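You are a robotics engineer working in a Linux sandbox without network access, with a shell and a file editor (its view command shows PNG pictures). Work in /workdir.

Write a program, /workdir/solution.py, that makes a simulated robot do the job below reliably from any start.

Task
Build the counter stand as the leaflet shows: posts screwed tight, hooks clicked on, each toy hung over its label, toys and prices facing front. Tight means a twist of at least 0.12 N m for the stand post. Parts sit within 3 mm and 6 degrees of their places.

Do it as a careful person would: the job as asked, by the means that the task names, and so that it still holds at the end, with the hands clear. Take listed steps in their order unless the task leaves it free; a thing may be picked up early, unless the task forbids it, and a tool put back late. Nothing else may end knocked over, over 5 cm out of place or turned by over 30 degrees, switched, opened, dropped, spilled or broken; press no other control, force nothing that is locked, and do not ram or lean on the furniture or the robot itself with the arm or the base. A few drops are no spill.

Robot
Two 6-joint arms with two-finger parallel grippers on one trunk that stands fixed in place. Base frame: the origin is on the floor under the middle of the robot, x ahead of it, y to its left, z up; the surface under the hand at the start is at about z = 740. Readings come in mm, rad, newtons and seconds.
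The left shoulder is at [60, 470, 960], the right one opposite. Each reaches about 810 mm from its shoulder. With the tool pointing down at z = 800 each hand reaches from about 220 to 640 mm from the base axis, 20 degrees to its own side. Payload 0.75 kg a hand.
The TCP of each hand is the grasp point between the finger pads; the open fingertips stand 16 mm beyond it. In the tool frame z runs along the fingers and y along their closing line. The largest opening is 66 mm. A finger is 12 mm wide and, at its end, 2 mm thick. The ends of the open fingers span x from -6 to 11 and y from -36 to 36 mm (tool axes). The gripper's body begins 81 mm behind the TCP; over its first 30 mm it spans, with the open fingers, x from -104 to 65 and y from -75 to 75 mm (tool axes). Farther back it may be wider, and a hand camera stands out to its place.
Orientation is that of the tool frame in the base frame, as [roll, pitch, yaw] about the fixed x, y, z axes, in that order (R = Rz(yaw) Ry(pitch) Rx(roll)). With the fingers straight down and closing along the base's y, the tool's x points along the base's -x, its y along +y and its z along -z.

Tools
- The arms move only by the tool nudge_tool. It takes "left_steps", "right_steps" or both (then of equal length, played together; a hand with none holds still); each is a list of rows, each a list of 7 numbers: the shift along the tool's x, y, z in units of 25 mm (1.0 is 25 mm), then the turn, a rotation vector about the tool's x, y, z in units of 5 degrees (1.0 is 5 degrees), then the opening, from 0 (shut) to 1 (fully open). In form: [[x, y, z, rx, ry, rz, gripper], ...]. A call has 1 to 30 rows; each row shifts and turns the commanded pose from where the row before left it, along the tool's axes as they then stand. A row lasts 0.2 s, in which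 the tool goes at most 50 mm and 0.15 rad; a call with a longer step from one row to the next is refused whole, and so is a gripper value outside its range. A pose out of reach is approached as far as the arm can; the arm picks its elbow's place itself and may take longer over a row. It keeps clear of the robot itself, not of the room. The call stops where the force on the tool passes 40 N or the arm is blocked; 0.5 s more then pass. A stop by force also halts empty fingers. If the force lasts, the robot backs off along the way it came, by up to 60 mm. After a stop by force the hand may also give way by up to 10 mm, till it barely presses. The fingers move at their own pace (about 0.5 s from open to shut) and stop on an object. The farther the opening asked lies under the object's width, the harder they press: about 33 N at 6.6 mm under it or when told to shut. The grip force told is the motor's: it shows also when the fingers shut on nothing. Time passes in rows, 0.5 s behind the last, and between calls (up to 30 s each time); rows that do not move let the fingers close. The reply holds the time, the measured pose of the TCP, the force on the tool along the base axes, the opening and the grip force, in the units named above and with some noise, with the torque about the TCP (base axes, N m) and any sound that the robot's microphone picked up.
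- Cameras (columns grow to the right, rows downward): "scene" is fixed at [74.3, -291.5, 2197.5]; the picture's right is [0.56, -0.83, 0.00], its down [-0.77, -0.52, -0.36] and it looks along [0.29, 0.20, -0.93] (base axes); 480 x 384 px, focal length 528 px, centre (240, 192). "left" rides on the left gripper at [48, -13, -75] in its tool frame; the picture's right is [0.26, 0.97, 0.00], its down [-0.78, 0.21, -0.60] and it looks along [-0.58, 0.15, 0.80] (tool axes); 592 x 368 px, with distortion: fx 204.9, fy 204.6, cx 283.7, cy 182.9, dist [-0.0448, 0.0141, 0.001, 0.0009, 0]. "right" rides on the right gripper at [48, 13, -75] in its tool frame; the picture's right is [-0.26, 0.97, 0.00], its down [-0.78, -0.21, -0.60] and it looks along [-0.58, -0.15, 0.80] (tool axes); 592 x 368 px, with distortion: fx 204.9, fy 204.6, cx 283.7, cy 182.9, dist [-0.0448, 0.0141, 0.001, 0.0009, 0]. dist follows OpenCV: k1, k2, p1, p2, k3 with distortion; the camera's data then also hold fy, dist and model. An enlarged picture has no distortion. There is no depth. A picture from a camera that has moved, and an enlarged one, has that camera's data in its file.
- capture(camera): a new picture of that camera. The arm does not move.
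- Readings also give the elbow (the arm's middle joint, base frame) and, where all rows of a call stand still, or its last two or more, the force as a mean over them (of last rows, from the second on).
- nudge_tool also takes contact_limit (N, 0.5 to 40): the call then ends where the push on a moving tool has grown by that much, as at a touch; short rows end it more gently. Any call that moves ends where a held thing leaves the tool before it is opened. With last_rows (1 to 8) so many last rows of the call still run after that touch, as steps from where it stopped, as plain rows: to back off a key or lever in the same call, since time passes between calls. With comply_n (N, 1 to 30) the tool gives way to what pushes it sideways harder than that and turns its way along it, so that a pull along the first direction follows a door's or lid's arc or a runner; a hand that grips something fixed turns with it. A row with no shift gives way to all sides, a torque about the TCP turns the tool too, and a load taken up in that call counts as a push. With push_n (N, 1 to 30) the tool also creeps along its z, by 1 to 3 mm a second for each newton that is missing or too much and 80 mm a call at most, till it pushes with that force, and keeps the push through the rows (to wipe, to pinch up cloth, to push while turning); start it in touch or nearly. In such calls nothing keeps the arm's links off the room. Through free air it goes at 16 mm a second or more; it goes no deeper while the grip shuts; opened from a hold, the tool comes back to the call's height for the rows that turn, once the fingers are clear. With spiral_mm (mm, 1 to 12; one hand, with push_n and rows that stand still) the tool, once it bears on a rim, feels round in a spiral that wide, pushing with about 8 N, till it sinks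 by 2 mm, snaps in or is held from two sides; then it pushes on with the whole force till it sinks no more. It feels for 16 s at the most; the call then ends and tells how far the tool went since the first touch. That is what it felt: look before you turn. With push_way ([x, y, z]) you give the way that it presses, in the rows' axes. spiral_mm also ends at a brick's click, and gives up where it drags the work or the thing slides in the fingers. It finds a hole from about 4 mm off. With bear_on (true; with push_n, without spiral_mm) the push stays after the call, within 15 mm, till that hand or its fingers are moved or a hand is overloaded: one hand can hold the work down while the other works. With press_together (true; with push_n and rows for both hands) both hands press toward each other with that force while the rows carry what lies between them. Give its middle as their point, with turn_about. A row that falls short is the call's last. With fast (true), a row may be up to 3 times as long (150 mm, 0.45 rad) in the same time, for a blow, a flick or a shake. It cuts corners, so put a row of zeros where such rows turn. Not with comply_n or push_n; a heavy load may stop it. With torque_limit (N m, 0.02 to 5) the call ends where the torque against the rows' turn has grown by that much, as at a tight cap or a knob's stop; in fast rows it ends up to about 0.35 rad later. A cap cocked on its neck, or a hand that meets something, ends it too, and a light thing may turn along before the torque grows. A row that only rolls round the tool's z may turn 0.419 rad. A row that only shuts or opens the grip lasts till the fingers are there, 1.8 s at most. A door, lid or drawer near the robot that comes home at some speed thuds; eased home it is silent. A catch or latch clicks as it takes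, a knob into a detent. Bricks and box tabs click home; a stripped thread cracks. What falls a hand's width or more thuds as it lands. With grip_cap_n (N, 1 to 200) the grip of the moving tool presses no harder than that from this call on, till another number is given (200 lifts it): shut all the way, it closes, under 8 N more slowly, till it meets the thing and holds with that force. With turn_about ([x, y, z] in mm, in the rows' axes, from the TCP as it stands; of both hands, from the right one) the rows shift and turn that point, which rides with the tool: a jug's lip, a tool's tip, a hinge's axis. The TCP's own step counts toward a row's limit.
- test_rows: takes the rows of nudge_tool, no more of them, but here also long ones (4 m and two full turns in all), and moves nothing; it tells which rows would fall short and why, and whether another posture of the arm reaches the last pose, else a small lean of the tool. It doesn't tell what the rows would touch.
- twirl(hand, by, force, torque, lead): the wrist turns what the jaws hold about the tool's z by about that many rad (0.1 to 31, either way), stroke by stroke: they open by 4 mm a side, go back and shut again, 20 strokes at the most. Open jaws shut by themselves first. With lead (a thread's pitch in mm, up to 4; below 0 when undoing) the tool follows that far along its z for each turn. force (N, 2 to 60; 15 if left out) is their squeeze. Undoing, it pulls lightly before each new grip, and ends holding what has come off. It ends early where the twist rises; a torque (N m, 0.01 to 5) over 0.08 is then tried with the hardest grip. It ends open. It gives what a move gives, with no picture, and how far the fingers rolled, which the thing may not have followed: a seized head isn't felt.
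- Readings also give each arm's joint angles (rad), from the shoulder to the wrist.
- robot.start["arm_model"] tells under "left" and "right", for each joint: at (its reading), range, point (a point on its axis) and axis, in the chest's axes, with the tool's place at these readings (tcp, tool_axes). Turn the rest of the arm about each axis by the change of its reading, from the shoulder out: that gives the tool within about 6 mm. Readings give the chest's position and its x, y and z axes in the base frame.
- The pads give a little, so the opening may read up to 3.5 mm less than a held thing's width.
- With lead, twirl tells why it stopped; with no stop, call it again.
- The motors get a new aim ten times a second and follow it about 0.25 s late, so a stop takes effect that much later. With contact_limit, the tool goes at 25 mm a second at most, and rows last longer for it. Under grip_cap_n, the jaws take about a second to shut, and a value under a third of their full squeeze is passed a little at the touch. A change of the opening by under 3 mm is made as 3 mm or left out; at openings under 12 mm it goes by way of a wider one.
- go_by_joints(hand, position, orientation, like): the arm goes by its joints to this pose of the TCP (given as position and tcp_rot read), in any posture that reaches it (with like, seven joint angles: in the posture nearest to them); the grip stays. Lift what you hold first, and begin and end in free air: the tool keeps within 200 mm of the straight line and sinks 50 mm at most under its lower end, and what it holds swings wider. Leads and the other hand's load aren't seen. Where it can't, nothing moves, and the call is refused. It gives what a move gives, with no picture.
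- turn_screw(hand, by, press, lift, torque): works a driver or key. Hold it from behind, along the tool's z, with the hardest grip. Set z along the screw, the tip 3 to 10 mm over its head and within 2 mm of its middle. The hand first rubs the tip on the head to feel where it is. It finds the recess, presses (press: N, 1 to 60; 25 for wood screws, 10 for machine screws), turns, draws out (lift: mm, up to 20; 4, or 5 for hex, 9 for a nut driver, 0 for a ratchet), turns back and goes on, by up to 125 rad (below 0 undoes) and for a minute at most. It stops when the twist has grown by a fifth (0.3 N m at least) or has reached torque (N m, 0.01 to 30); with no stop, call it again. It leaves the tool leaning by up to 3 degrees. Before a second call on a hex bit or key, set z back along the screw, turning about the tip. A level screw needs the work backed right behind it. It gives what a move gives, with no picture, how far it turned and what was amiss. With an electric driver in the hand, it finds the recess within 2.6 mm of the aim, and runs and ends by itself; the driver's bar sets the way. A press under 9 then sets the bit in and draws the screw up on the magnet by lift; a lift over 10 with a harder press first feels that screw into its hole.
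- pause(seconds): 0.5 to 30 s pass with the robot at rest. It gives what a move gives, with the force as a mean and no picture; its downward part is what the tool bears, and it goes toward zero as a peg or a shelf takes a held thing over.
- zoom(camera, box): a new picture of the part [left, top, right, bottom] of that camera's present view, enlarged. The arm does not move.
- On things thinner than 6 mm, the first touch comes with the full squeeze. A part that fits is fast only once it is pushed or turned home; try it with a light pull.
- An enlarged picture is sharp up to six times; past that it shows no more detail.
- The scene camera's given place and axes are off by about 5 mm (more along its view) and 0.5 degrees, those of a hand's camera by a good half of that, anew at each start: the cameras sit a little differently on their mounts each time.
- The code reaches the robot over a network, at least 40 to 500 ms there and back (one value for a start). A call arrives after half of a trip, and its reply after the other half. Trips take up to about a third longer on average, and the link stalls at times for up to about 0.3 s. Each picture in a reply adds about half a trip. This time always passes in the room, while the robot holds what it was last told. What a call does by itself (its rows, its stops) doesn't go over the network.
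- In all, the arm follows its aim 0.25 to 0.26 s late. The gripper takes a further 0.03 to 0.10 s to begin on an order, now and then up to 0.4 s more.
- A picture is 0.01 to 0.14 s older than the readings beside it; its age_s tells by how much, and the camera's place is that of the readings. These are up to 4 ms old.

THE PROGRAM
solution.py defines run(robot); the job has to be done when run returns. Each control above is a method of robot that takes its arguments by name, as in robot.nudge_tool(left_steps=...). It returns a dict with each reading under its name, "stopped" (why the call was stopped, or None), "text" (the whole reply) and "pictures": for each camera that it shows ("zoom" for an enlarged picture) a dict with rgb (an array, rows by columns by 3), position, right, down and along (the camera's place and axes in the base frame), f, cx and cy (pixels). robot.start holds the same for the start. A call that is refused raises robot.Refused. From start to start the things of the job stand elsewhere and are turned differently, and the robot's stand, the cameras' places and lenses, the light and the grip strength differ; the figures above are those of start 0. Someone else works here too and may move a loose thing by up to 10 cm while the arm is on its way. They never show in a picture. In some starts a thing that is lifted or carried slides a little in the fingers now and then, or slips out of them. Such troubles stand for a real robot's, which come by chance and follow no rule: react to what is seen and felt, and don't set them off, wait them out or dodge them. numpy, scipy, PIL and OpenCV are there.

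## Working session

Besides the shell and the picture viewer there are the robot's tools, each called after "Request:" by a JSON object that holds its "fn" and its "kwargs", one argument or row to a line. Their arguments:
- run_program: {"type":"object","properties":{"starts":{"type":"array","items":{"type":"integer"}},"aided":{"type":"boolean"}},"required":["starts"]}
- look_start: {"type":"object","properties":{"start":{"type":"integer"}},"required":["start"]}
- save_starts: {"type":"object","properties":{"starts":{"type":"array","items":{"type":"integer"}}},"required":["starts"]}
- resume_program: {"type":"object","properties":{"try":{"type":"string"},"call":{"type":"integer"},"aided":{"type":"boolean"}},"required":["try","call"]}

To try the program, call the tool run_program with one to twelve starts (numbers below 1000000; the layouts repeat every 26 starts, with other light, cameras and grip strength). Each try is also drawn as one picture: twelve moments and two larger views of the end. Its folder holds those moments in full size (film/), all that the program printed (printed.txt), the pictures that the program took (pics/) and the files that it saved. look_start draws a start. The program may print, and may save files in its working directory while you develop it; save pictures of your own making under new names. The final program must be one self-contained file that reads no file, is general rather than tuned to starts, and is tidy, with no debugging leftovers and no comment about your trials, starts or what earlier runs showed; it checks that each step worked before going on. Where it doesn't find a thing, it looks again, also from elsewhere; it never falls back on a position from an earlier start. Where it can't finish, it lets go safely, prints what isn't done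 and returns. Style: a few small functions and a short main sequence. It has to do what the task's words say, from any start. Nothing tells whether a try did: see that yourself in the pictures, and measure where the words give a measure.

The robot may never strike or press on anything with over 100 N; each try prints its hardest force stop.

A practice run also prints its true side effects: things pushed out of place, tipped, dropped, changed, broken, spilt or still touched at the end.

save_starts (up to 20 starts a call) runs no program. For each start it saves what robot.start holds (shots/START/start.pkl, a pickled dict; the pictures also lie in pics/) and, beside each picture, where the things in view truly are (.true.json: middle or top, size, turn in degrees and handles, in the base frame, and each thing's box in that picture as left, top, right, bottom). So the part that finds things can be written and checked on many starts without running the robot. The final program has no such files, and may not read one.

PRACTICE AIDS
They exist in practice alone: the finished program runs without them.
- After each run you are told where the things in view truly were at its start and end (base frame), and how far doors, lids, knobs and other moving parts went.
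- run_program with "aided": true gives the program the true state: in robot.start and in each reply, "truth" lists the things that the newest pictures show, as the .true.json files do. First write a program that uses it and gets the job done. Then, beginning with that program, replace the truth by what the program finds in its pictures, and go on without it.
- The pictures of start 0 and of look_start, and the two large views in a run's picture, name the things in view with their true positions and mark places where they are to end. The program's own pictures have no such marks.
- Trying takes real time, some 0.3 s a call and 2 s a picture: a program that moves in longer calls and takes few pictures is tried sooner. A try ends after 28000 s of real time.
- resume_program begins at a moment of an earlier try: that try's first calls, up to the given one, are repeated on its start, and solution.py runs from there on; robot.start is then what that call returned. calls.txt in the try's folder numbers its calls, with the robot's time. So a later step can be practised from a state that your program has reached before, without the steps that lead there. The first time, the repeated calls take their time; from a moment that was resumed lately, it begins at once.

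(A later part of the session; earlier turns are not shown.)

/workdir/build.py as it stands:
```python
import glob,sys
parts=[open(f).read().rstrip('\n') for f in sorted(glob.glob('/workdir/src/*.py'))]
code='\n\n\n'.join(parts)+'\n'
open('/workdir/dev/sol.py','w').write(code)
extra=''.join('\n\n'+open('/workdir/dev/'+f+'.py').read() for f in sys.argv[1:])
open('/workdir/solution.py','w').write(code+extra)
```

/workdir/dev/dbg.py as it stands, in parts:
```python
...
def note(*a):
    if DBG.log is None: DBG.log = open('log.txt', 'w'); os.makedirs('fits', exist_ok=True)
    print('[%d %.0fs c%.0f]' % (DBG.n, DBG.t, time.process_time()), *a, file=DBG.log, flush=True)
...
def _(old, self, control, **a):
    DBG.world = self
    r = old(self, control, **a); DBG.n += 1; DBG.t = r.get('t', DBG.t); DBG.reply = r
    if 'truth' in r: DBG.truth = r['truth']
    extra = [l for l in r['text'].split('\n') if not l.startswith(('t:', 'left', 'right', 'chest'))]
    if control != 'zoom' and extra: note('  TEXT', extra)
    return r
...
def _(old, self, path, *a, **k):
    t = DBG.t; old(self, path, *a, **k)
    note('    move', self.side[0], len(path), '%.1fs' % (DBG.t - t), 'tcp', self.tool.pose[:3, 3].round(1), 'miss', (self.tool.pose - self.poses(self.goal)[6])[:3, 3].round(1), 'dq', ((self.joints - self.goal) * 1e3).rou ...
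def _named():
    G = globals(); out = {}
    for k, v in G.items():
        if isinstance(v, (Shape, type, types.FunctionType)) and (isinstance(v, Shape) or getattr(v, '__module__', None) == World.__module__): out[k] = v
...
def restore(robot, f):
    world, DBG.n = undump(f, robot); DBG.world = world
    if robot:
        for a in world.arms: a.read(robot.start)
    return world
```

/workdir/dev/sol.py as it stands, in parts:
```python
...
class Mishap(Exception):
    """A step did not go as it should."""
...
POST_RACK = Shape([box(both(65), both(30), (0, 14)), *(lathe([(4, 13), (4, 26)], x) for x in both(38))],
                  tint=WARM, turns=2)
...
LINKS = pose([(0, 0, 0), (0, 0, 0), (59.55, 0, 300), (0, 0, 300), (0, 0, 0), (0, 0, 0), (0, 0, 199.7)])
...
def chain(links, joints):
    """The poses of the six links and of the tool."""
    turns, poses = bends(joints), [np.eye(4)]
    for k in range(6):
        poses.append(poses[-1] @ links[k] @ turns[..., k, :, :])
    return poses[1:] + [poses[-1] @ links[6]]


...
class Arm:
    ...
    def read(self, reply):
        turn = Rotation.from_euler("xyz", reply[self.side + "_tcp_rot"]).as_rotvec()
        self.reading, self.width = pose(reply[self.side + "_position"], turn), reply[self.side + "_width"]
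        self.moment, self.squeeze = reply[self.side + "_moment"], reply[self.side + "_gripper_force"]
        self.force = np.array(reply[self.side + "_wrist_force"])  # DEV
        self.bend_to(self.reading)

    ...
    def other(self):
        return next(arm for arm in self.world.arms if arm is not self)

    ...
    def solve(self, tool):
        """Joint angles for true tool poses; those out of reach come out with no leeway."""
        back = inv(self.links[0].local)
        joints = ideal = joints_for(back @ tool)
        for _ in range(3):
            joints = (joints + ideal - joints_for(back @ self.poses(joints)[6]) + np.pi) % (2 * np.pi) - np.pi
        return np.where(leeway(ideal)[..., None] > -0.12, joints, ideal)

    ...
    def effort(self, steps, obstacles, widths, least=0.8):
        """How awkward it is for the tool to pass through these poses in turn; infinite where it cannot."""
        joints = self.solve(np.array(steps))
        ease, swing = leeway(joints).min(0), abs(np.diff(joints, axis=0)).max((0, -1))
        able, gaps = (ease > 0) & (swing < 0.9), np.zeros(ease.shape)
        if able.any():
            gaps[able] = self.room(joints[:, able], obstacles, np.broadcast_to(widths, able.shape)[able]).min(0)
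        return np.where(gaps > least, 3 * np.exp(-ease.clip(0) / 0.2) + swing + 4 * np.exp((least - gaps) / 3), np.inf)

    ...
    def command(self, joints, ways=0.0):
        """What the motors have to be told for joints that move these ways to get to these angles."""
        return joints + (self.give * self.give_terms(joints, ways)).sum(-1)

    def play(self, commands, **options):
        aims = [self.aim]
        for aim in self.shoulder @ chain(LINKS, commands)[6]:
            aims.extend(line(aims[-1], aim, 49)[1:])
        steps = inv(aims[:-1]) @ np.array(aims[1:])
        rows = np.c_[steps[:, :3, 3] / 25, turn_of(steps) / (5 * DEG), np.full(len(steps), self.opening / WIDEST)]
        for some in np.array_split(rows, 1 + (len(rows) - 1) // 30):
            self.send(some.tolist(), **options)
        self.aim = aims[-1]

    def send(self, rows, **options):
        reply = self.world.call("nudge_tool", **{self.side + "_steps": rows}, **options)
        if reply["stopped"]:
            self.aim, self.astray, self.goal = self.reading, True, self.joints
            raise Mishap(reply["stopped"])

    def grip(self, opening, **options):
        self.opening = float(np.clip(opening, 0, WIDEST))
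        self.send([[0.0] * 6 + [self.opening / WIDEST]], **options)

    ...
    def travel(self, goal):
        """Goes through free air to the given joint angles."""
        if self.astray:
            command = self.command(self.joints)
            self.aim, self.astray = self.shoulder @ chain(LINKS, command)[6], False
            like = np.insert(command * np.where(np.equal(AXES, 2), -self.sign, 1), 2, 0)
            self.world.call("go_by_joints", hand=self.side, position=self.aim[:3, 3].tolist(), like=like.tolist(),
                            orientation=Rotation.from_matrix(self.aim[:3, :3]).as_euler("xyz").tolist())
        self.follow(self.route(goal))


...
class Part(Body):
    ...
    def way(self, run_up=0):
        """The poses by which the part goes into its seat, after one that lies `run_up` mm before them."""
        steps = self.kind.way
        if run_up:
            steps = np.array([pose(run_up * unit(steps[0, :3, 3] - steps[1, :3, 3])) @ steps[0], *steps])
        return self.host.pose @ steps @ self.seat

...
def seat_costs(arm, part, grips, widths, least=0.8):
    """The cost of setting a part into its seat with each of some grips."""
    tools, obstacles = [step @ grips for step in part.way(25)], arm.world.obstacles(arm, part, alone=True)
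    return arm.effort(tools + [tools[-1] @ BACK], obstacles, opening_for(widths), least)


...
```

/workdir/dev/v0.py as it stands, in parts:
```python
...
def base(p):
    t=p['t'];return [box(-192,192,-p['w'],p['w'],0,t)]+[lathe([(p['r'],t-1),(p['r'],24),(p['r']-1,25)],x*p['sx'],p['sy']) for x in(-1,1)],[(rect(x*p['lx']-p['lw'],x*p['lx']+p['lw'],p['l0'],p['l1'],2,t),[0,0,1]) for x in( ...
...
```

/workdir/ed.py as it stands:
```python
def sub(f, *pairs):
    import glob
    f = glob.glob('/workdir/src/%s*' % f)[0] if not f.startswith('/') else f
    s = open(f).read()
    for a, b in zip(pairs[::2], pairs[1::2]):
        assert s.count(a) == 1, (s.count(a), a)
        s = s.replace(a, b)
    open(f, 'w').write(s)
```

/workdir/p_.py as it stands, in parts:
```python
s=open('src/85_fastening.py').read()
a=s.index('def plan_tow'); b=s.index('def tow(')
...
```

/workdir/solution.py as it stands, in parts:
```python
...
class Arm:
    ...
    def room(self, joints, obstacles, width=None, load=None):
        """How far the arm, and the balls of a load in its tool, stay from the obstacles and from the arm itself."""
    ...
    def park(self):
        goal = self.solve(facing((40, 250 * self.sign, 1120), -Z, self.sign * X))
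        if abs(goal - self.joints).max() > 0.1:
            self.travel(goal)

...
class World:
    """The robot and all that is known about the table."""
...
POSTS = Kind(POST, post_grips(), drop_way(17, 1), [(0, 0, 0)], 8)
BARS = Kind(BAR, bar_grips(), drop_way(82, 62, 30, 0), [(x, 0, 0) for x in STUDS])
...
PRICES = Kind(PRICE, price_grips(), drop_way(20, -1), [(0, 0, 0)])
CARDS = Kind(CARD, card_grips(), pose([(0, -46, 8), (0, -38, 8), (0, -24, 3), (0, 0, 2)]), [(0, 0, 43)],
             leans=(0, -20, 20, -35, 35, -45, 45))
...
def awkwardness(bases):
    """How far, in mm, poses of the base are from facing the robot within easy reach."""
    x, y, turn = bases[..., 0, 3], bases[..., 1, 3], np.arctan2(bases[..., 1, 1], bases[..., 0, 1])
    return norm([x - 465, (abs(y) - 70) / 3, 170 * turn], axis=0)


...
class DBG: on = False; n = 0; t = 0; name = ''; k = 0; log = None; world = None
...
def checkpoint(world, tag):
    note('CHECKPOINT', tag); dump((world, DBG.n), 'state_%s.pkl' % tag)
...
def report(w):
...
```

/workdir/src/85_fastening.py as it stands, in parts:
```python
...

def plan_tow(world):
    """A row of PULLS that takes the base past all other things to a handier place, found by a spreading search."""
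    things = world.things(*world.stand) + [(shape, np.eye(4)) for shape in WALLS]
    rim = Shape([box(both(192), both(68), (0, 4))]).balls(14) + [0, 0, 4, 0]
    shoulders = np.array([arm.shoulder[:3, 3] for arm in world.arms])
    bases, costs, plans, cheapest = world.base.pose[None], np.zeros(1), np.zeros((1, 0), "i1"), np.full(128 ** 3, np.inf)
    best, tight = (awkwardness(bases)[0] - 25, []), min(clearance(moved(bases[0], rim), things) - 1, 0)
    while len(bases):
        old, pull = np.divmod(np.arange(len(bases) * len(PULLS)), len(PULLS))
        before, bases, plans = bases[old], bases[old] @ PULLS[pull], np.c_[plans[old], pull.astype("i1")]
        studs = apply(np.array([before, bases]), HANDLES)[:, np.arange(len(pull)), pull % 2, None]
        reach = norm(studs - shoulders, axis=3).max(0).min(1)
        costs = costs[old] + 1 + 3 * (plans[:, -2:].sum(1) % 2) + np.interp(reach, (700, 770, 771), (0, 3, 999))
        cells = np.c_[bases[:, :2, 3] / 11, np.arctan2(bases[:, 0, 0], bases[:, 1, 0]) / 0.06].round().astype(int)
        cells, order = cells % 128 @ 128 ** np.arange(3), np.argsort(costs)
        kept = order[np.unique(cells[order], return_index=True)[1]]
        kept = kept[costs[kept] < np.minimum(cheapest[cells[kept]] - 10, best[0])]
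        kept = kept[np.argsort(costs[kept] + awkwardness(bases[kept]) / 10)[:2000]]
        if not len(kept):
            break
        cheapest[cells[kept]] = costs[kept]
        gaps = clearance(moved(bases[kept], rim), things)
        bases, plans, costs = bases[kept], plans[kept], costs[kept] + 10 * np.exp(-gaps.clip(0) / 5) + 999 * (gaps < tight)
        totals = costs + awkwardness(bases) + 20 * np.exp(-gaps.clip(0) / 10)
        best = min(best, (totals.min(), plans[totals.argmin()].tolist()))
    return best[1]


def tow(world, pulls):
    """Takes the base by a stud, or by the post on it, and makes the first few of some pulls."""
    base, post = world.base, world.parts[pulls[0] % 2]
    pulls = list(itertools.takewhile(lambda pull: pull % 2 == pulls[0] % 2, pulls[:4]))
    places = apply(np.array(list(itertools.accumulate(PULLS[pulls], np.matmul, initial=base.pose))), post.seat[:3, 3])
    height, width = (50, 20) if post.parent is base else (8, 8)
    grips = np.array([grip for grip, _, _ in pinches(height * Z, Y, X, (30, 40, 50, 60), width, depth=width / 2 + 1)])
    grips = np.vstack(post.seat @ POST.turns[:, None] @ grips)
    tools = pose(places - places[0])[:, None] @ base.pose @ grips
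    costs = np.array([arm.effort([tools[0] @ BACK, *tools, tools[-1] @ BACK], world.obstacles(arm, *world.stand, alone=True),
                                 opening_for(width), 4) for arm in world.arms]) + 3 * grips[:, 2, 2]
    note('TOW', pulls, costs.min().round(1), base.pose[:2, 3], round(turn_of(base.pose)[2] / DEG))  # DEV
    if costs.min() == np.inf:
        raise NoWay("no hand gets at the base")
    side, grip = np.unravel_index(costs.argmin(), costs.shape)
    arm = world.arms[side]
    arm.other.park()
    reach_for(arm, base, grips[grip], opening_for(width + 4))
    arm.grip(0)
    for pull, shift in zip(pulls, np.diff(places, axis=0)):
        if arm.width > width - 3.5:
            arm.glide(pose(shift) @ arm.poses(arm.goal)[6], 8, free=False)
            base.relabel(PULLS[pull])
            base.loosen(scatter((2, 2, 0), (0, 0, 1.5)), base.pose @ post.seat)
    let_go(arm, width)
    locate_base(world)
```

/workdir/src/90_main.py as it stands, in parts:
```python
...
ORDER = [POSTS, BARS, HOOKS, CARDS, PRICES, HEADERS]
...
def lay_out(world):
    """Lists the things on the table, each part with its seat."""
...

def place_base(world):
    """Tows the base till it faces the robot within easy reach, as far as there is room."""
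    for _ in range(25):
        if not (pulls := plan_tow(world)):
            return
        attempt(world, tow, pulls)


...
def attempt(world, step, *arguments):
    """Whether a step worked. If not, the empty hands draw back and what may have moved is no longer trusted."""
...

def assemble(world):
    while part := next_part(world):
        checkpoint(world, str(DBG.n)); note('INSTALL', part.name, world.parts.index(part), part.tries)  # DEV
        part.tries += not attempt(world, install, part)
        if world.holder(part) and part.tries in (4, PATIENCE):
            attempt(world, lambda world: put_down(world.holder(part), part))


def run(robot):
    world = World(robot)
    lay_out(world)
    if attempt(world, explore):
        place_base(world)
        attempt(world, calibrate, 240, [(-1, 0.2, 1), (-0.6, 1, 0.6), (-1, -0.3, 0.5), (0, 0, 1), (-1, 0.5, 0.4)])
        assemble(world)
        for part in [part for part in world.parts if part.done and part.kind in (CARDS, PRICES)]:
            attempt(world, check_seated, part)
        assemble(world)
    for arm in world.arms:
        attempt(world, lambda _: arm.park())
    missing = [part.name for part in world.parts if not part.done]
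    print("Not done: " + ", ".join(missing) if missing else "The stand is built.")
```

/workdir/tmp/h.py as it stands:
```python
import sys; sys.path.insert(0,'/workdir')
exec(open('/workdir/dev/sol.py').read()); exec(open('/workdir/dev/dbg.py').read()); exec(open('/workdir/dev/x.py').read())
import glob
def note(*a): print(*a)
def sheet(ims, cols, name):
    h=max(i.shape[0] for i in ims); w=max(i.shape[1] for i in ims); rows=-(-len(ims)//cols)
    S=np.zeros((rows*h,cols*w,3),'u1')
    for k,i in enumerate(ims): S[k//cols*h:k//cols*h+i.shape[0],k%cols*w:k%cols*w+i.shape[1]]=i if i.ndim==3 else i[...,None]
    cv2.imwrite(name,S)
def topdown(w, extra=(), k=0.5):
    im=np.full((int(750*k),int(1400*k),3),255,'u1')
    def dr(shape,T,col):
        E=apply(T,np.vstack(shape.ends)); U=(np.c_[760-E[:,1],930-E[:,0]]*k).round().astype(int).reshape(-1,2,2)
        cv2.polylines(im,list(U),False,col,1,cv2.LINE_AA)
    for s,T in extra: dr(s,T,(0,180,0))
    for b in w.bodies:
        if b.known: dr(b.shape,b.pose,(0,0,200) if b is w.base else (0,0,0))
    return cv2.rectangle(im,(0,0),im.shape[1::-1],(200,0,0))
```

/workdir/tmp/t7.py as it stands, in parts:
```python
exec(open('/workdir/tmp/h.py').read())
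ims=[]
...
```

```bash
cd /workdir && cat > tmp/t8.py <<'E'
exec(open('/workdir/tmp/h.py').read())
src=open('src/85_fastening.py').read(); a=src.index('def plan_tow'); b=src.index('def tow(')
exec(src[a:b].replace("        totals = costs","        print(len(kept),(gaps>tight).sum(),reach[kept].min().round(),costs.min().round(), bases[gaps>tight,:2,3].min(0,initial=999),bases[gaps>tight,:2,3].max(0,initial=0))\n        totals = costs"))
w=restore(None,'runs/029_start22/state_seen.pkl');w.__dict__.setdefault('parts',[]); [setattr(b,'shape',POST_RACK) for b in w.bodies if b.shape is None]
plan_tow(w)
E
python tmp/t8.py
```

```text
12 12 588.0 4.0 [658.81 172.54] [707.44 197.32]
55 42 566.0 5.0 [638.17 159.51] [712.92 208.31]
75 45 545.0 6.0 [639.62 145.8 ] [713.35 217.61]
70 37 530.0 7.0 [630.94 131.45] [708.06 228.97]
70 35 525.0 8.0 [636.78 116.52] [706.63 241.06]
66 29 504.0 9.0 [633.22 104.86] [704.81 239.3 ]
40 21 499.0 11.0 [638.02  90.35] [700.41 235.24]
42 28 509.0 12.0 [638.24  73.22] [705.53 148.63]
52 31 636.0 14.0 [642.99  57.62] [707.64 163.23]
60 28 632.0 16.0 [647.52  52.59] [710.01 175.04]
39 19 616.0 19.0 [643.12  37.68] [714.82 187.94]
49 17 594.0 21.0 [641.25  52.92] [720.99 196.97]
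34 17 572.0 22.0 [637.62  61.11] [719.06 207.54]
27 16 560.0 23.0 [641.72  49.7 ] [718.98 219.5 ]
27 13 540.0 24.0 [637.88  56.03] [719.47 229.04]
27 9 524.0 30.0 [629.26 106.71] [695.93 238.68]
18 3 512.0 38.0 [645.   152.41] [670.5  170.65]
3 3 622.0 39.0 [635.41 137.58] [686.89 174.72]
10 6 630.0 45.0 [636.03 130.73] [709.6  184.63]
16 10 607.0 47.0 [646.   114.68] [711.87 197.5 ]
23 15 611.0 48.0 [648.02 101.77] [714.67 207.64]
31 16 592.0 49.0 [642.81  84.89] [709.23 217.43]
38 27 569.0 50.0 [650.4   76.54] [713.12 228.79]
42 30 548.0 51.0 [639.33  56.63] [700.53 240.06]
61 23 532.0 53.0 [637.15  63.  ] [709.69 238.01]
41 29 526.0 57.0 [640.67  63.98] [711.24 227.79]
37 19 573.0 60.0 [648.91  56.78] [722.79 149.2 ]
46 21 640.0 65.0 [640.33  50.03] [734.01 161.92]
44 14 640.0 66.0 [650.09  82.59] [737.41 177.85]
23 9 644.0 67.0 [641.14 149.47] [702.75 188.03]
23 19 621.0 69.0 [641.82 145.41] [705.47 202.72]
31 22 602.0 70.0 [631.48 137.88] [712.81 216.79]
37 19 583.0 71.0 [639.75 119.8 ] [715.53 228.95]
33 19 561.0 72.0 [641.09 102.66] [711.49 238.68]
41 22 544.0 73.0 [640.49  96.39] [699.48 239.98]
32 14 530.0 77.0 [643.08  76.87] [706.69 241.6 ]
26 14 533.0 79.0 [639.43  58.94] [703.93 248.7 ]
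31 13 527.0 80.0 [646.02  83.7 ] [707.63 208.81]
24 11 564.0 81.0 [643.04  88.95] [705.01 217.33]
17 10 582.0 83.0 [656.9   67.46] [709.24 225.58]
26 18 582.0 85.0 [650.45  65.24] [711.91 238.38]
32 19 585.0 86.0 [641.25  72.56] [720.45 247.67]
27 16 576.0 87.0 [668.97  51.3 ] [735.22 233.9 ]
23 13 578.0 89.0 [649.21  71.93] [718.97 239.18]
22 14 556.0 90.0 [641.44  90.23] [702.08 236.66]
28 20 533.0 93.0 [641.91  77.89] [701.26 248.95]
34 20 526.0 94.0 [637.08  64.93] [701.22 248.36]
32 15 547.0 95.0 [638.71  69.9 ] [706.34 231.15]
22 17 601.0 102.0 [641.26  62.92] [712.85 245.17]
35 24 578.0 103.0 [642.81  61.45] [718.97 252.26]
48 27 556.0 105.0 [641.25  71.69] [731.22 251.51]
42 16 536.0 106.0 [642.85  87.61] [728.18 248.29]
21 13 531.0 107.0 [641.72  76.24] [708.05 227.03]
15 8 623.0 108.0 [646.45  79.57] [708.77 215.33]
11 7 610.0 116.0 [638.62  87.09] [709.   205.14]
14 8 624.0 120.0 [640.64  69.49] [716.34 192.7 ]
16 11 614.0 123.0 [657.18  53.17] [728.78 205.73]
23 14 626.0 126.0 [652.54 107.24] [727.88 218.81]
18 17 608.0 129.0 [640.95  85.82] [719.11 226.77]
32 15 587.0 134.0 [647.1  105.08] [719.35 239.82]
34 21 596.0 135.0 [639.87  87.51] [714.62 242.4 ]
39 22 586.0 138.0 [640.78  82.14] [710.66 252.16]
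38 24 564.0 141.0 [646.14  87.11] [707.5  255.45]
43 29 545.0 142.0 [640.87  71.89] [708.94 254.46]
56 36 531.0 143.0 [637.45  61.68] [719.27 258.83]
62 37 550.0 146.0 [642.27  61.35] [728.83 254.29]
60 27 533.0 148.0 [641.26  93.57] [719.83 256.1 ]
43 33 587.0 149.0 [640.95  96.69] [722.19 264.12]
47 29 569.0 151.0 [648.19  88.74] [728.38 264.01]
37 14 548.0 152.0 [636.8   77.35] [719.6  259.46]
29 17 551.0 153.0 [641.17  76.38] [700.29 238.32]
19 14 633.0 157.0 [633.6   75.77] [706.52 231.  ]
19 11 610.0 164.0 [633.08  77.73] [713.67 238.71]
29 13 605.0 168.0 [636.26  97.36] [707.59 251.74]
22 17 609.0 171.0 [642.62  88.4 ] [722.72 248.52]
31 21 588.0 174.0 [649.19  85.3 ] [732.79 261.58]
46 30 572.0 176.0 [649.92  71.97] [714.12 253.36]
53 40 556.0 177.0 [651.43  62.51] [716.55 250.84]
59 41 618.0 178.0 [638.92  82.36] [725.69 258.97]
56 36 610.0 183.0 [641.14 116.52] [734.31 273.84]
68 39 587.0 185.0 [636.51  96.02] [728.66 264.02]
45 23 567.0 186.0 [641.36  85.75] [717.17 260.43]
32 22 595.0 188.0 [637.54  68.49] [707.88 260.9 ]
38 22 573.0 190.0 [638.44  68.6 ] [706.43 261.21]
37 28 563.0 191.0 [635.68  94.43] [703.92 271.48]
44 22 603.0 193.0 [630.49  96.58] [709.03 273.76]
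34 16 589.0 195.0 [630.69  87.52] [708.64 262.21]
30 18 587.0 198.0 [629.19  76.52] [709.3  240.71]
25 18 682.0 199.0 [631.27  78.48] [716.97 237.03]
32 25 667.0 202.0 [673.84  71.02] [730.32 254.46]
34 27 655.0 204.0 [663.38  95.53] [742.35 273.95]
53 32 631.0 208.0 [646.86 118.63] [743.48 266.72]
45 27 611.0 211.0 [639.41  97.77] [743.3 263.7]
31 20 596.0 214.0 [630.8  138.41] [720.46 265.46]
36 24 645.0 215.0 [636.77 136.53] [731.4  268.49]
37 21 623.0 216.0 [630.45 118.88] [738.99 270.12]
37 20 622.0 218.0 [628.16  96.49] [744.92 281.63]
38 19 622.0 221.0 [638.02  90.75] [696.33 259.14]
37 19 626.0 224.0 [629.66  82.05] [685.05 249.45]
39 30 609.0 232.0 [628.95  75.26] [696.01 247.81]
41 33 650.0 233.0 [629.28  75.52] [706.72 249.55]
44 32 634.0 234.0 [624.24  73.04] [712.35 239.84]
39 23 611.0 236.0 [621.19  88.76] [723.12 249.56]
42 30 664.0 238.0 [628.88  92.84] [734.47 272.46]
45 31 684.0 244.0 [623.99  83.46] [744.79 280.56]
53 36 678.0 246.0 [628.91  78.44] [753.65 296.76]
62 36 665.0 248.0 [632.25  76.39] [753.98 296.57]
46 31 653.0 250.0 [640.01  78.79] [753.14 307.2 ]
34 22 640.0 253.0 [627.71  84.83] [761.12 330.32]
18 14 641.0 255.0 [629.38  85.02] [686.15 209.84]
12 11 706.0 258.0 [630.78  77.25] [697.46 194.92]
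14 10 692.0 262.0 [631.1   97.11] [706.93 217.47]
11 11 717.0 267.0 [663.95 160.24] [716.   241.12]
8 3 717.0 282.0 [707.31 225.41] [718.08 250.38]
```

```bash
cd /workdir && cat > p_.py <<'E'
from ed import sub
sub('90','''def place_base(world):
    """Tows the base till it faces the robot within easy reach, as far as there is room."""
    for _ in range(25):
''','''def place_base(world, bearable):
    """If the base lies awkwardly, tows it till it faces the robot within easy reach, as far as there is room."""
    for _ in range(30 if awkwardness(world.base.pose) > bearable else 0):
''',
'''def assemble(world):
    while part := next_part(world):
''','''def assemble(world, kinds):
    while (part := next_part(world)) and part.kind in kinds:
''',
'''        place_base(world)
''','''        place_base(world, 150)
''','''        assemble(world)
        for part''','''        assemble(world, (POSTS, BARS))
        place_base(world, 55)
        assemble(world, ORDER)
        for part''','''        assemble(world)
    for arm''','''        assemble(world, ORDER)
    for arm''')
s=open('src/90_main.py').read()
a=s.index('def run(')
s=s[:a]+'''def build(world):
    place_base(world, 150)
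    attempt(world, calibrate, 240, [(-1, 0.2, 1), (-0.6, 1, 0.6), (-1, -0.3, 0.5), (0, 0, 1), (-1, 0.5, 0.4)])
    assemble(world, (POSTS, BARS))
    place_base(world, 55)
    assemble(world, ORDER)
    for part in [part for part in world.parts if part.done and part.kind in (CARDS, PRICES)]:
        attempt(world, check_seated, part)
    assemble(world, ORDER)


def run(robot):
    world = World(robot)
    lay_out(world)
    if attempt(world, explore):
        checkpoint(world, 'seen'); report(world)  # DEV
        build(world)
    for arm in world.arms:
        attempt(world, lambda _: arm.park())
    missing = [part.name for part in world.parts if not part.done]
    print("Not done: " + ", ".join(missing) if missing else "The stand is built.")
'''
open('src/90_main.py','w').write(s)
E
python p_.py
cat > rs.py <<'E'
# usage: rs.py RUN_startS TAG [stop_after_n_installs] -> builds a solution.py that resumes from that checkpoint
import sys,os,glob
d=glob.glob('/workdir/runs/'+sys.argv[1])[0]; tag=sys.argv[2]; n=int(sys.argv[3]) if len(sys.argv)>3 else 999
open('/workdir/dev/e0.py','w').write(f'''
_next=next_part; _cal=calibrate; LEFT=[{n}]
def next_part(w):
    LEFT[0]-=1
    if LEFT[0]<0: checkpoint(w,str(DBG.n)); raise KeyboardInterrupt
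    return _next(w)
def calibrate(*a):
    if {tag!r}=='seen': _cal(*a)
def run(robot):
    w=restore(robot,'{d}/state_{tag}.pkl')
    try: build(w)
    except KeyboardInterrupt: pass
    for arm in w.arms: attempt(w, lambda _: arm.park())
    print([part.name for part in w.parts if not part.done])
''')
os.system('python /workdir/build.py dbg x e0')
E
python rs.py 030_start1 seen 3
```

```text
(no output)
```

Request:
{"fn": "resume_program", "kwargs": {
  "try": "030_start1",
  "call": 145
}}

```text
start 1: the program ran to its end; ended at 741 s after 175 calls; force stops 0; side effects: ps post1 is still touched; picture: runs/031_start1/film.png
truly, at the start (base frame, mm): stand base middle [542.0, 37.0, 752.0], turned -80.0 degrees; hook bar middle [412.0, 102.0, 765.0], turned -91.0 degrees; yellow toy card middle [520.0, 385.0, 755.0], turned -119.0 degrees; blue toy card middle [464.0, 498.0, 758.0], turned 43.0 degrees; green toy card middle [575.0, 271.0, 751.0], turned -83.0 degrees; pink toy card middle [326.0, 353.0, 751.0], turned 88.0 degrees; price ticket holder middle [627.0, -431.0, 753.0], turned -99.0 degrees; price ticket holder middle [507.0, -310.0, 753.0], turned 109.0 degrees; price ticket holder middle [432.0, -379.0, 753.0], turned 175.0 degrees; price ticket holder middle [414.0, -224.0, 753.0], turned -153.0 degrees; header sign middle [355.0, -18.0, 770.0], turned -90.0 degrees; stand post middle [686.0, 418.0, 864.0], turned -84.0 degrees; stand post middle [694.0, 342.0, 864.0], turned -84.0 degrees; display hook middle [606.0, -216.0, 782.0], turned -90.0 degrees; display hook middle [606.0, -262.0, 782.0], turned -90.0 degrees; display hook middle [606.0, -308.0, 782.0], turned -90.0 degrees
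truly, at the end (base frame, mm): stand base middle [547.0, 37.0, 752.0], turned -82.0 degrees; hook bar middle [412.0, 102.0, 765.0], turned -91.0 degrees; yellow toy card middle [520.0, 385.0, 755.0], turned -119.0 degrees; blue toy card middle [464.0, 498.0, 758.0], turned 43.0 degrees; green toy card middle [575.0, 271.0, 751.0], turned -83.0 degrees; pink toy card middle [326.0, 353.0, 751.0], turned 88.0 degrees; price ticket holder middle [627.0, -431.0, 753.0], turned -99.0 degrees; price ticket holder middle [507.0, -310.0, 753.0], turned 109.0 degrees; price ticket holder middle [432.0, -379.0, 753.0], turned 175.0 degrees; price ticket holder middle [414.0, -224.0, 753.0], turned -153.0 degrees; header sign middle [355.0, -18.0, 770.0], turned -90.0 degrees; stand post middle [216.0, 6.0, 966.0], turned 98.0 degrees; stand post middle [563.0, 213.0, 862.0], turned -84.0 degrees; display hook middle [606.0, -216.0, 782.0], turned -90.0 degrees; display hook middle [606.0, -262.0, 782.0], turned -90.0 degrees; display hook middle [606.0, -308.0, 782.0], turned -90.0 degrees
Mishap: the left arm cannot follow a straight line here
Mishap: the left arm cannot follow a straight line here
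['post', 'bar', 'hook', 'hook', 'hook', 'hook', 'toy card', 'toy card', 'toy card', 'toy card', 'price holder', 'price holder', 'price holder', 'price holder', 'header']
```

```bash
cd /workdir; ./lg 031 '[A-Z]{4}' 130; ./lg 031 . 150 | tail -50
```

```text
[170 414s c2] CHECKPOINT 170
[170 414s c2] INSTALL post 0 0
[170 414s c4] PICK post 0 0 14 16 0.8 0.3 78
[177 429s c4] GRIP post 20 19.0 29.5
[178 431s c4] SEAT 0.3
[188 443s c4] fit l_base FAIL share 0.00 sur 0.0 inno [0 0 0 0 0 0.] at [548.8 39.4 752.4]
[196 453s c5] fit l_base FAIL share 0.00 sur 0.0 inno [0 0 0 0 0 0.] at [548.7 39.4 752.4]
[196 453s c5] STEP ([[-0.5, 0.8, 4.0]], [0.3, 0.1, 0.6]) [-4.7 2.7 1.6]
[199 458s c5] fit l_base FAIL share 0.00 sur 0.0 inno [0 0 0 0 0 0.] at [548.7 39.4 752.4]
[200 458s c5] SITS post ([[-1.0, 0.2, 3.7]], [0.4, 0.2, 0.2])
[200 458s c5] SWING 20 31
[210 480s c5] FELT 1130 19.0 0.05 0.05
[211 483s c5] FELT 1094 19.0 0.0 0.02
[212 487s c5] FELT 1058 19.0 -0.05 0.0
[213 490s c5] FELT 1022 19.0 0.06 0.02
[214 494s c5] FELT 986 19.0 0.01 0.01
[220 508s c5] FELT 950 19.0 0.12 0.03
[221 511s c5] FELT 914 19.0 0.03 0.03
[222 515s c5] FELT 878 19.0 -0.09 0.01
[223 518s c5] FELT 842 19.0 0.1 0.04
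[224 522s c5] FELT 806 19.0 0.01 0.03
[230 535s c5] FELT 770 19.0 0.1 0.05
[234 541s c5] FELT 734 19.0 -0.02 0.02
[235 544s c5] FELT 698 19.0 -0.09 0.0
[236 548s c5] FELT 662 19.0 0.02 0.02
[237 551s c5] FELT 626 19.0 0.07 0.02
[243 565s c5] FELT 590 18.9 0.04 0.02
[244 568s c5] FELT 554 18.9 0.06 0.01
[245 572s c5] FELT 518 19.0 -0.02 0.01
[246 576s c5] FELT 482 19.0 0.02 0.03
[247 579s c5] FELT 446 19.0 0.04 0.04
[253 593s c5] FELT 410 19.0 0.04 0.03
[254 596s c5] FELT 374 19.0 -0.01 0.02
[255 600s c5] FELT 338 19.0 -0.04 0.01
[256 603s c5] FELT 302 19.0 -0.02 0.01
[257 607s c6] FELT 266 19.0 -0.08 -0.01
[268 628s c6] FELT 230 19.0 -0.01 -0.02
[269 632s c6] FELT 194 19.0 0.02 -0.02
[270 636s c6] FELT 158 19.0 -0.03 -0.03
[271 639s c6] FELT 122 19.0 0.0 -0.02
[272 642s c6] FELT 86 19.0 0.13 0.01
[279 658s c6] FELT 50 19.0 0.06 0.03
[280 661s c6] FELT 14 19.0 0.13 0.05
[284 667s c6] FELT -22 18.9 0.16 0.08
[286 670s c6] CHECKPOINT 286
[286 670s c6] INSTALL post 1 0
[286 670s c6] PICK post 0 0 11 6 5.9 4.5 122
[293 683s c6] GRIP post 20 19.0 29.1
[294 686s c6] SEAT 5.9
[299 702s c6] fit r_post FAIL share 0.00 sur 0.0 inno [0 0 0 0 0 -0.] at [384.3 142.9 918.2]
[302 702s c6] fit r_post FAIL share 0.00 sur 0.0 inno [0 0 0 0 0 -0.] at [384.5 143.5 915.9]
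[303 702s c6] fit s_post FAIL share 0.00 sur 0.0 inno [0 0 0 0 0 -0.] at [384.4 143.4 915.9]
[303 702s c6] MISHAP the left arm cannot follow a straight line here [19.0, 65.9]
[307 718s c6] CHECKPOINT 307
[307 718s c6] INSTALL post 1 1
[307 718s c6] SEAT 5.9
[311 729s c7] fit r_post FAIL share 0.00 sur 0.0 inno [0 0 0 0 0 -0.] at [256.2 46.9 967.1]
[314 729s c7] fit r_post FAIL share 0.00 sur 0.0 inno [0 0 0 0 0 -0.] at [257.7 46.1 968.4]
[315 729s c7] fit s_post FAIL share 0.00 sur 0.0 inno [0 0 0 0 0 -0.] at [257.7 46.2 968.4]
[315 729s c7] MISHAP the left arm cannot follow a straight line here [19.0, 65.9]
[319 740s c7] CHECKPOINT 319
[279 658s c6] move l 7 3.3s tcp [568.8 216.8 877.1] miss [-0.9 0.5 0.4] dq [0.3 -1.9 1.1 -3 3.9 1.3] F [-3.3 1 1.9] w 19.0
[279 658s c6] FELT 50 19.0 0.06 0.03
[280 661s c6] move l 7 3.5s tcp [569 216 877.] miss [-0.8 0.5 0.2] dq [-1.2 -2.1 2.5 5.7 2.8 -9.9] F [-2.6 1.6 0.4] w 19.0
[280 661s c6] FELT 14 19.0 0.13 0.05
[282 662s c6] fit s_base ok share 0.97 sur 0.3 inno [0 0.5 0 -0.1 0 -0.1] at [553.4 39.4 752.4]
[284 667s c6] move l 7 3.5s tcp [569.5 214.5 876.9] miss [-0.7 -0.2 0.2] dq [-2 -1.7 1.6 5.7 0.4 -14.7] F [-1.8 -0.5 -0.2] w 18.9
[284 667s c6] FELT -22 18.9 0.16 0.08
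[286 670s c6] move l 6 2.3s tcp [555.2 230 915.6] miss [1.3 -0.4 -0.5] dq [-0.5 4.6 -6 3 0.5 -5.1] F [2.4 -0.5 -0.1] w 32.9
[286 670s c6] CHECKPOINT 286
[286 670s c6] INSTALL post 1 0
[286 670s c6] PICK post 0 0 11 6 5.9 4.5 122
[288 678s c6] move l 4 8.0s tcp [658.8 448.3 829.7] miss [-1.3 -2.1 -1.4] dq [-4.3 -1.3 3.7 7.3 -3.3 -12.5] F [-3 -1 0.2] w 32.9
[289 678s c6] fit l_post ok share 0.94 sur 1.4 inno [1.9 1.5 0.1 -0.1 0.1 -0.4] at [688.4 422.7 866.4]
[290 680s c6] move l 4 2.2s tcp [674.6 437.8 815.8] miss [-0.2 1.2 0] dq [1.5 -1.5 3.4 -3 -2.4 0.6] F [-2.1 -0.4 -0.1] w 32.9
[291 680s c6] fit l_post ok share 0.88 sur 0.4 inno [-0.4 -0.1 -0.4 0 0 -0.1] at [688.6 422.6 866.2]
[292 682s c6] move l 3 2.2s tcp [684.9 427.2 805.3] miss [-0.8 0.9 0] dq [1.7 -2.2 3.8 0.4 0.2 -1.1] F [-2.8 -1.1 -0.5] w 32.9
[293 683s c6] GRIP post 20 19.0 29.1
[294 686s c6] move l 6 2.3s tcp [685.1 426.9 842.6] miss [0.2 -0.2 -2.9] dq [-0.2 7.4 -5.6 3.4 2 -4.8] F [1.9 0.8 -1.3] w 19.0
[294 686s c6] SEAT 5.9
[296 693s c6] move l 4 7.5s tcp [407.9 133.2 863.6] miss [47.7 -10.6 24.4] dq [94.3 -226.5 230.9 -89 -337.4 -170.6] F [-1.7 0.3 -0.1] w 19.0
[298 702s c6] move r 2 8.9s tcp [516.9 -238.1 843.4] miss [1.3 -0.5 -3.6] dq [-1.3 10.4 -6.4 0.9 -0.9 3.9] F [0.8 -0.8 -0.8] w 65.9
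[299 702s c6] fit r_post FAIL share 0.00 sur 0.0 inno [0 0 0 0 0 -0.] at [384.3 142.9 918.2]
[300 702s c6] fit l_post ok share 0.84 sur 0.4 inno [-1.4 -0.6 -2.3 0.2 -0.3 -0.6] at [384.5 143.5 915.9]
[301 702s c6] fit s_base ok share 0.96 sur 0.1 inno [0 0 -0.1 -0.1 0.1 0] at [553.4 39.3 752.4]
[302 702s c6] fit r_post FAIL share 0.00 sur 0.0 inno [0 0 0 0 0 -0.] at [384.5 143.5 915.9]
[302 702s c6] fit r_base ok share 0.67 sur 6.4 inno [1.2 0.1 -3.3 -0.2 0 0.1] at [553.3 39.1 752.4]
[303 702s c6] fit s_post FAIL share 0.00 sur 0.0 inno [0 0 0 0 0 -0.] at [384.4 143.4 915.9]
[303 702s c6] fit s_base ok share 0.93 sur 0.6 inno [0.3 0 0.1 0.1 0.1 0] at [553.4 38.9 752.4]
[303 702s c6] MISHAP the left arm cannot follow a straight line here [19.0, 65.9]
[305 712s c6] move r 2 9.9s tcp [41.2 -252 1118.6] miss [0.4 -1.9 -1.5] dq [-2.8 -3.2 7.4 2.3 2 -4.9] F [0.9 -1.6 -1.4] w 65.9
[306 718s c6] move l 3 5.9s tcp [5.6 184.6 1036.1] miss [-34.4 -65.4 -83.9] dq [-299.3 166.1 165.9 285.3 -372 -561.9] F [-0.1 -0.7 -1.9] w 19.0
[307 718s c6] fit s_base ok share 0.97 sur 0.1 inno [-0.3 0.1 -0.1 -0.1 0 0] at [553.5 39.2 752.4]
[307 718s c6] CHECKPOINT 307
[307 718s c6] INSTALL post 1 1
[307 718s c6] SEAT 5.9
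[308 722s c7] move l 3 4.0s tcp [298.5 40 925.8] miss [-60.7 -103.6 85.1] dq [-303.3 -369.7 256.6 232.4 -353.6 -393.4] F [-4.1 8.4 -2.8] w 19.0
[310 729s c7] move r 3 7.6s tcp [503.7 -234.6 838] miss [0.3 1.1 -1.8] dq [2 5.1 -5.8 6.5 -6.1 0.7] F [0.8 0.7 -1.1] w 65.9
[311 729s c7] fit r_post FAIL share 0.00 sur 0.0 inno [0 0 0 0 0 -0.] at [256.2 46.9 967.1]
[312 729s c7] fit l_post ok share 0.83 sur 0.1 inno [1.2 0.6 0.7 -0.4 0.6 0.7] at [257.7 46.1 968.4]
[313 729s c7] fit s_base ok share 0.97 sur 0.1 inno [0 0 -0.1 -0.1 0 0] at [553.4 39.2 752.4]
[314 729s c7] fit r_post FAIL share 0.00 sur 0.0 inno [0 0 0 0 0 -0.] at [257.7 46.1 968.4]
[314 729s c7] fit r_base ok share 0.69 sur 3.1 inno [-0.7 -0.3 -1.8 -0.1 0 -0.1] at [553.3 39.3 752.4]
[315 729s c7] fit s_post FAIL share 0.00 sur 0.0 inno [0 0 0 0 0 -0.] at [257.7 46.2 968.4]
[315 729s c7] fit s_base ok share 0.93 sur 0.5 inno [0.4 0 0.1 0.1 0.1 0] at [553.4 39 752.4]
[315 729s c7] MISHAP the left arm cannot follow a straight line here [19.0, 65.9]
[317 738s c7] move r 3 9.0s tcp [40.6 -252.4 1119.8] miss [1.3 -2 0] dq [-3.8 -5.6 4.3 -1.1 3 -7.9] F [0.4 -1.5 -2.3] w 65.9
[318 740s c7] move l 2 1.4s tcp [244.7 -9.7 943.3] miss [204.7 -259.7 -176.7] dq [335.4 1498 -1518.3 319.2 367.9 -680.7] F [-1.7 4 -1.1] w 19.0
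[319 740s c7] fit s_base ok share 0.97 sur 0.1 inno [-0.3 0.1 -0.1 -0.1 0 0] at [553.4 39.3 752.4]
[319 740s c7] CHECKPOINT 319
[320 741s c7] move l 2 1.2s tcp [274.4 3.9 938.7] miss [234.4 -246.1 -181.3] dq [388 1514.7 -1524.8 355.4 374.6 -712.1] F [-1.1 3 -1.2] w 19.0
```

```bash
cd /workdir && grep -E '^(29[3-8]|306|308|318)\b' runs/031_start1/calls.txt | cut -c1-600; tail -3 runs/031_start1/calls.txt | cut -c1-300; ls runs/031_start1
```

```text
293 683.3 s nudge_tool
294 685.6 s nudge_tool
295 690.1 s nudge_tool
296 693.1 s nudge_tool
297 697.6 s nudge_tool
298 702.0 s nudge_tool
306 717.8 s nudge_tool
308 721.8 s nudge_tool
318 739.8 s nudge_tool
318 739.8 s nudge_tool
319 740.0 s zoom
320 741.0 s nudge_tool
calls.txt
film
film.png
fits
log.txt
pics
printed.txt
solution.py
state_170.pkl
state_286.pkl
state_307.pkl
state_319.pkl
```

```bash
cd /workdir && cat > p_.py <<'E'
from ed import sub
sub('/workdir/dev/dbg.py',"""'F', self.force, 'w', self.width)
""","""'F', self.force, 'w', self.width)
    if abs(self.joints - self.goal).max() > .09: note('ASTRAY', self.goal, self.joints, [l for l in DBG.reply['text'].split('\\n') if not l.startswith((self.other.side, 'chest'))], DBG.reply['stopped'])
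""")
E
python p_.py; python rs.py 031_start1 286 1
```

```text
(no output)
```

Request:
{"fn": "resume_program", "kwargs": {
  "try": "031_start1",
  "call": 286
}}

```text
start 1: the program ran to its end; ended at 721 s after 22 calls; force stops 0; side effects: ps post1 is still touched; picture: runs/032_start1/film.png
truly, at the start (base frame, mm): stand base middle [542.0, 37.0, 752.0], turned -80.0 degrees; hook bar middle [412.0, 102.0, 765.0], turned -91.0 degrees; yellow toy card middle [520.0, 385.0, 755.0], turned -119.0 degrees; blue toy card middle [464.0, 498.0, 758.0], turned 43.0 degrees; green toy card middle [575.0, 271.0, 751.0], turned -83.0 degrees; pink toy card middle [326.0, 353.0, 751.0], turned 88.0 degrees; price ticket holder middle [627.0, -431.0, 753.0], turned -99.0 degrees; price ticket holder middle [507.0, -310.0, 753.0], turned 109.0 degrees; price ticket holder middle [432.0, -379.0, 753.0], turned 175.0 degrees; price ticket holder middle [414.0, -224.0, 753.0], turned -153.0 degrees; header sign middle [355.0, -18.0, 770.0], turned -90.0 degrees; stand post middle [686.0, 418.0, 864.0], turned -84.0 degrees; stand post middle [694.0, 342.0, 864.0], turned -84.0 degrees; display hook middle [606.0, -216.0, 782.0], turned -90.0 degrees; display hook middle [606.0, -262.0, 782.0], turned -90.0 degrees; display hook middle [606.0, -308.0, 782.0], turned -90.0 degrees
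truly, at the end (base frame, mm): stand base middle [547.0, 37.0, 752.0], turned -82.0 degrees; hook bar middle [412.0, 102.0, 765.0], turned -91.0 degrees; yellow toy card middle [520.0, 385.0, 755.0], turned -119.0 degrees; blue toy card middle [464.0, 498.0, 758.0], turned 43.0 degrees; green toy card middle [575.0, 271.0, 751.0], turned -83.0 degrees; pink toy card middle [326.0, 353.0, 751.0], turned 88.0 degrees; price ticket holder middle [627.0, -431.0, 753.0], turned -99.0 degrees; price ticket holder middle [507.0, -310.0, 753.0], turned 109.0 degrees; price ticket holder middle [432.0, -379.0, 753.0], turned 175.0 degrees; price ticket holder middle [414.0, -224.0, 753.0], turned -153.0 degrees; header sign middle [355.0, -18.0, 770.0], turned -90.0 degrees; stand post middle [-25.0, 193.0, 1061.0], turned 39.0 degrees; stand post middle [563.0, 213.0, 862.0], turned -84.0 degrees; display hook middle [606.0, -216.0, 782.0], turned -90.0 degrees; display hook middle [606.0, -262.0, 782.0], turned -90.0 degrees; display hook middle [606.0, -308.0, 782.0], turned -90.0 degrees
Mishap: the left arm cannot follow a straight line here
['post', 'bar', 'hook', 'hook', 'hook', 'hook', 'toy card', 'toy card', 'toy card', 'toy card', 'price holder', 'price holder', 'price holder', 'price holder', 'header']
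```

```bash
cd /workdir && ./lg 032 'ASTRAY|move|MISH' 900 | head -20
```

```text
[288 680s c3] move l 4 679.8s tcp [658.5 448.9 828.5] miss [-1.5 -1.5 -2.6] dq [-2.4 2.1 2.3 5.9 0 -12.4] F [-2.3 -0.1 -1.4] w 32.9
[290 682s c3] move l 4 2.4s tcp [675.2 437.4 817.4] miss [0.1 0.8 1.9] dq [1.6 -3.7 2.4 -3.9 0.6 2.2] F [-1 -0.4 0.5] w 32.9
[291 684s c3] move l 2 1.6s tcp [675.7 437.9 815.7] miss [0.7 1.3 0.2] dq [1.3 0.5 -3.5 5.8 -1.5 -8.8] F [1 0.2 -0.5] w 32.9
[293 686s c3] move l 3 2.2s tcp [686.2 426 805.5] miss [0.4 -0.2 0.4] dq [-0.6 -0.4 0.3 -3.1 -1.7 1.5] F [-0.9 -0.7 0.5] w 32.9
[295 689s c3] move l 6 2.3s tcp [685.9 426.2 841.2] miss [-0.3 0.3 -4.4] dq [-0.4 6.7 0.5 -0.7 -4.4 5.7] F [2.1 0.4 -0.7] w 19.0
[297 696s c3] move l 4 6.9s tcp [405.2 109.3 860.8] miss [45 -34.5 21.8] dq [99.5 -181.5 145.6 -225.2 -361.5 -283.6] F [-0.7 0.1 0.6] w 19.0
[297 696s c3] ASTRAY [-0.8 1.38 0.2 -0.11 2.53 -0.13] [-0.7 1.2 0.34 -0.34 2.17 -0.41] ['t: 696.2', 'left_position: [404.1, 111.2, 864.3]', 'left_tcp_rot: [-3.014, -0.633, 2.705]', 'left_wrist_force: [-0.7, 0.1, 0.6]', 'left_moment: [-0.04, -0.03, 0.08]', 'left_width: 19.0', 'left_gripper_force: 29.4', 'left_joint angles: [0.696, 1.201, 0.0, 0.333, 0.339, 2.171, 0.412]', 'left_elbow: [290.9, 276.9, 1013.1]', 'left hand out of reach, approached as far as the arm can: row 9 (row 9: joint 2, 5 at its end (1 is at the shoulder); short by 15.0 mm and 0.122 rad)', "left joints allow a turn about the tool's z of: [3.316, -2.618]"] None
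[299 704s c3] move r 2 7.8s tcp [530.3 -249.9 829.8] miss [1 0.8 -3.2] dq [1.1 10.6 -9 -4.4 -0.7 5.3] F [0.2 0.2 -0.5] w 65.9
[304 704s c3] MISHAP the left arm cannot follow a straight line here [19.0, 65.9]
[305 712s c3] move r 2 7.8s tcp [41 -252.3 1117.3] miss [0.3 -2.1 -2.5] dq [-4.2 -5.6 12.6 4.3 -2.6 -3.9] F [0.2 -1.6 -1.7] w 65.9
[306 717s c3] move l 2 5.4s tcp [0.8 134.6 1035.9] miss [-39.2 -115.4 -84.1] dq [-266.3 297 41 299.2 -431.3 -645.1] F [-1.8 -3.3 -1.2] w 19.0
[306 717s c3] ASTRAY [-1.63 -0.44 1.79 -0.02 1.81 -0.02] [-1.89 -0.14 1.84 0.28 1.38 -0.66] ['t: 717.2', 'left_position: [6.5, 141.2, 1036.6]', 'left_tcp_rot: [2.958, 0.216, 1.847]', 'left_wrist_force: [-1.8, -3.3, -1.2]', 'left_moment: [0.0, -0.04, 0.03]', 'left_width: 19.0', 'left_gripper_force: 29.3', 'left_joint angles: [1.894, -0.141, 0.0, 1.836, -0.278, 1.381, 0.663]', 'left_elbow: [54.9, 454.0, 1265.0]', "left joints allow a turn about the tool's z of: [3.665, -2.269]"] None
[308 721s c3] move l 2 3.6s tcp [-0.2 138.7 1042.9] miss [-40.2 -111.3 -77.1] dq [-271.5 267.6 49.6 296.9 -433.4 -648.2] F [-0.3 1.9 -1.1] w 19.0
[308 721s c3] ASTRAY [-1.63 -0.44 1.79 -0.02 1.81 -0.02] [-1.9 -0.17 1.84 0.28 1.38 -0.67] ['t: 720.8', 'left_position: [5.6, 145.3, 1043.4]', 'left_tcp_rot: [2.974, 0.234, 1.848]', 'left_wrist_force: [-0.3, 1.9, -1.1]', 'left_moment: [-0.11, -0.02, 0.02]', 'left_width: 19.0', 'left_gripper_force: 28.8', 'left_joint angles: [1.901, -0.169, 0.0, 1.843, -0.276, 1.381, 0.667]', 'left_elbow: [57.1, 462.2, 1265.9]', "left joints allow a turn about the tool's z of: [3.665, -2.269]"] None
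```

```bash
cd /workdir && cat > tmp/t8.py <<'E'
exec(open('/workdir/tmp/h.py').read())
w=restore(None,'runs/031_start1/state_307.pkl'); a=w.arms[0]; p=a.held
c=seat_costs(a,p,p.kind.turns@inv(p.local),a.width,-1); print(c)
print(p.local, p.way(25)[:,:3,3]); print(a.solve(p.way(25)@inv(p.local))); print(a.solve(p.way(25)[0]@inv(p.local)))
E
python tmp/t8.py
```

```text
[5.89 5.9  5.9  5.91 5.92 5.92 5.92 5.92 5.91 5.9  5.91 5.92 5.92 5.92 5.91 5.91 5.9  5.89]
[[ -0.43  -0.37   0.82 -38.71]
 [ -0.65   0.76   0.     0.33]
 [ -0.63  -0.53  -0.57  34.05]
 [  0.     0.     0.     1.  ]] [[ 620.71 -124.59  793.8 ]
 [ 620.69 -124.59  768.8 ]
 [ 620.67 -124.58  752.8 ]]
[[-0.79  1.38  0.2  -0.12  2.53 -0.14]
 [-0.79  1.4   0.2  -0.12  2.51 -0.14]
 [-0.79  1.42  0.2  -0.12  2.49 -0.13]]
[-0.79  1.38  0.2  -0.12  2.53 -0.14]
```

```bash
cd /workdir && cat > p_.py <<'E'
from ed import sub
sub('50',"        return np.where(gaps > least, 3 * np.exp(-ease.clip(0) / 0.2) + swing + 4 * np.exp((least - gaps) / 3), np.inf)",
"""        costs = 3 * np.exp(-ease.clip(0) / 0.2) + swing + 4 * np.exp((least - gaps.clip(least)) / 3)
        return np.where(able & (gaps > least), costs, np.inf)""",
'''            raise Mishap(reply["stopped"])
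''','''            raise Mishap(reply["stopped"])
        if "out of reach" in reply["text"]:
            self.aim, self.astray, self.goal = self.aim_for(self.command(self.joints)), True, self.joints
            raise Mishap(f"the {self.side} arm fell short")
''',
'''    def play(self, commands, **options):
        aims = [self.aim]
        for aim in self.shoulder @ chain(LINKS, commands)[6]:''','''    def aim_for(self, commands):
        return self.shoulder @ chain(LINKS, commands)[6]

    def play(self, commands, **options):
        aims = [self.aim]
        for aim in self.aim_for(commands):''',
"self.aim, self.astray = self.shoulder @ chain(LINKS, command)[6], False","self.aim, self.astray = self.aim_for(command), False")
sub('/workdir/dev/dbg.py',"if not l.startswith(('t:', 'left', 'right', 'chest'))]","if not l.startswith(('t:', 'left_', 'right_', 'chest', 'left joints allow', 'right joints allow'))]")
E
python p_.py; python build.py dbg x
```

```text
(no output)
```

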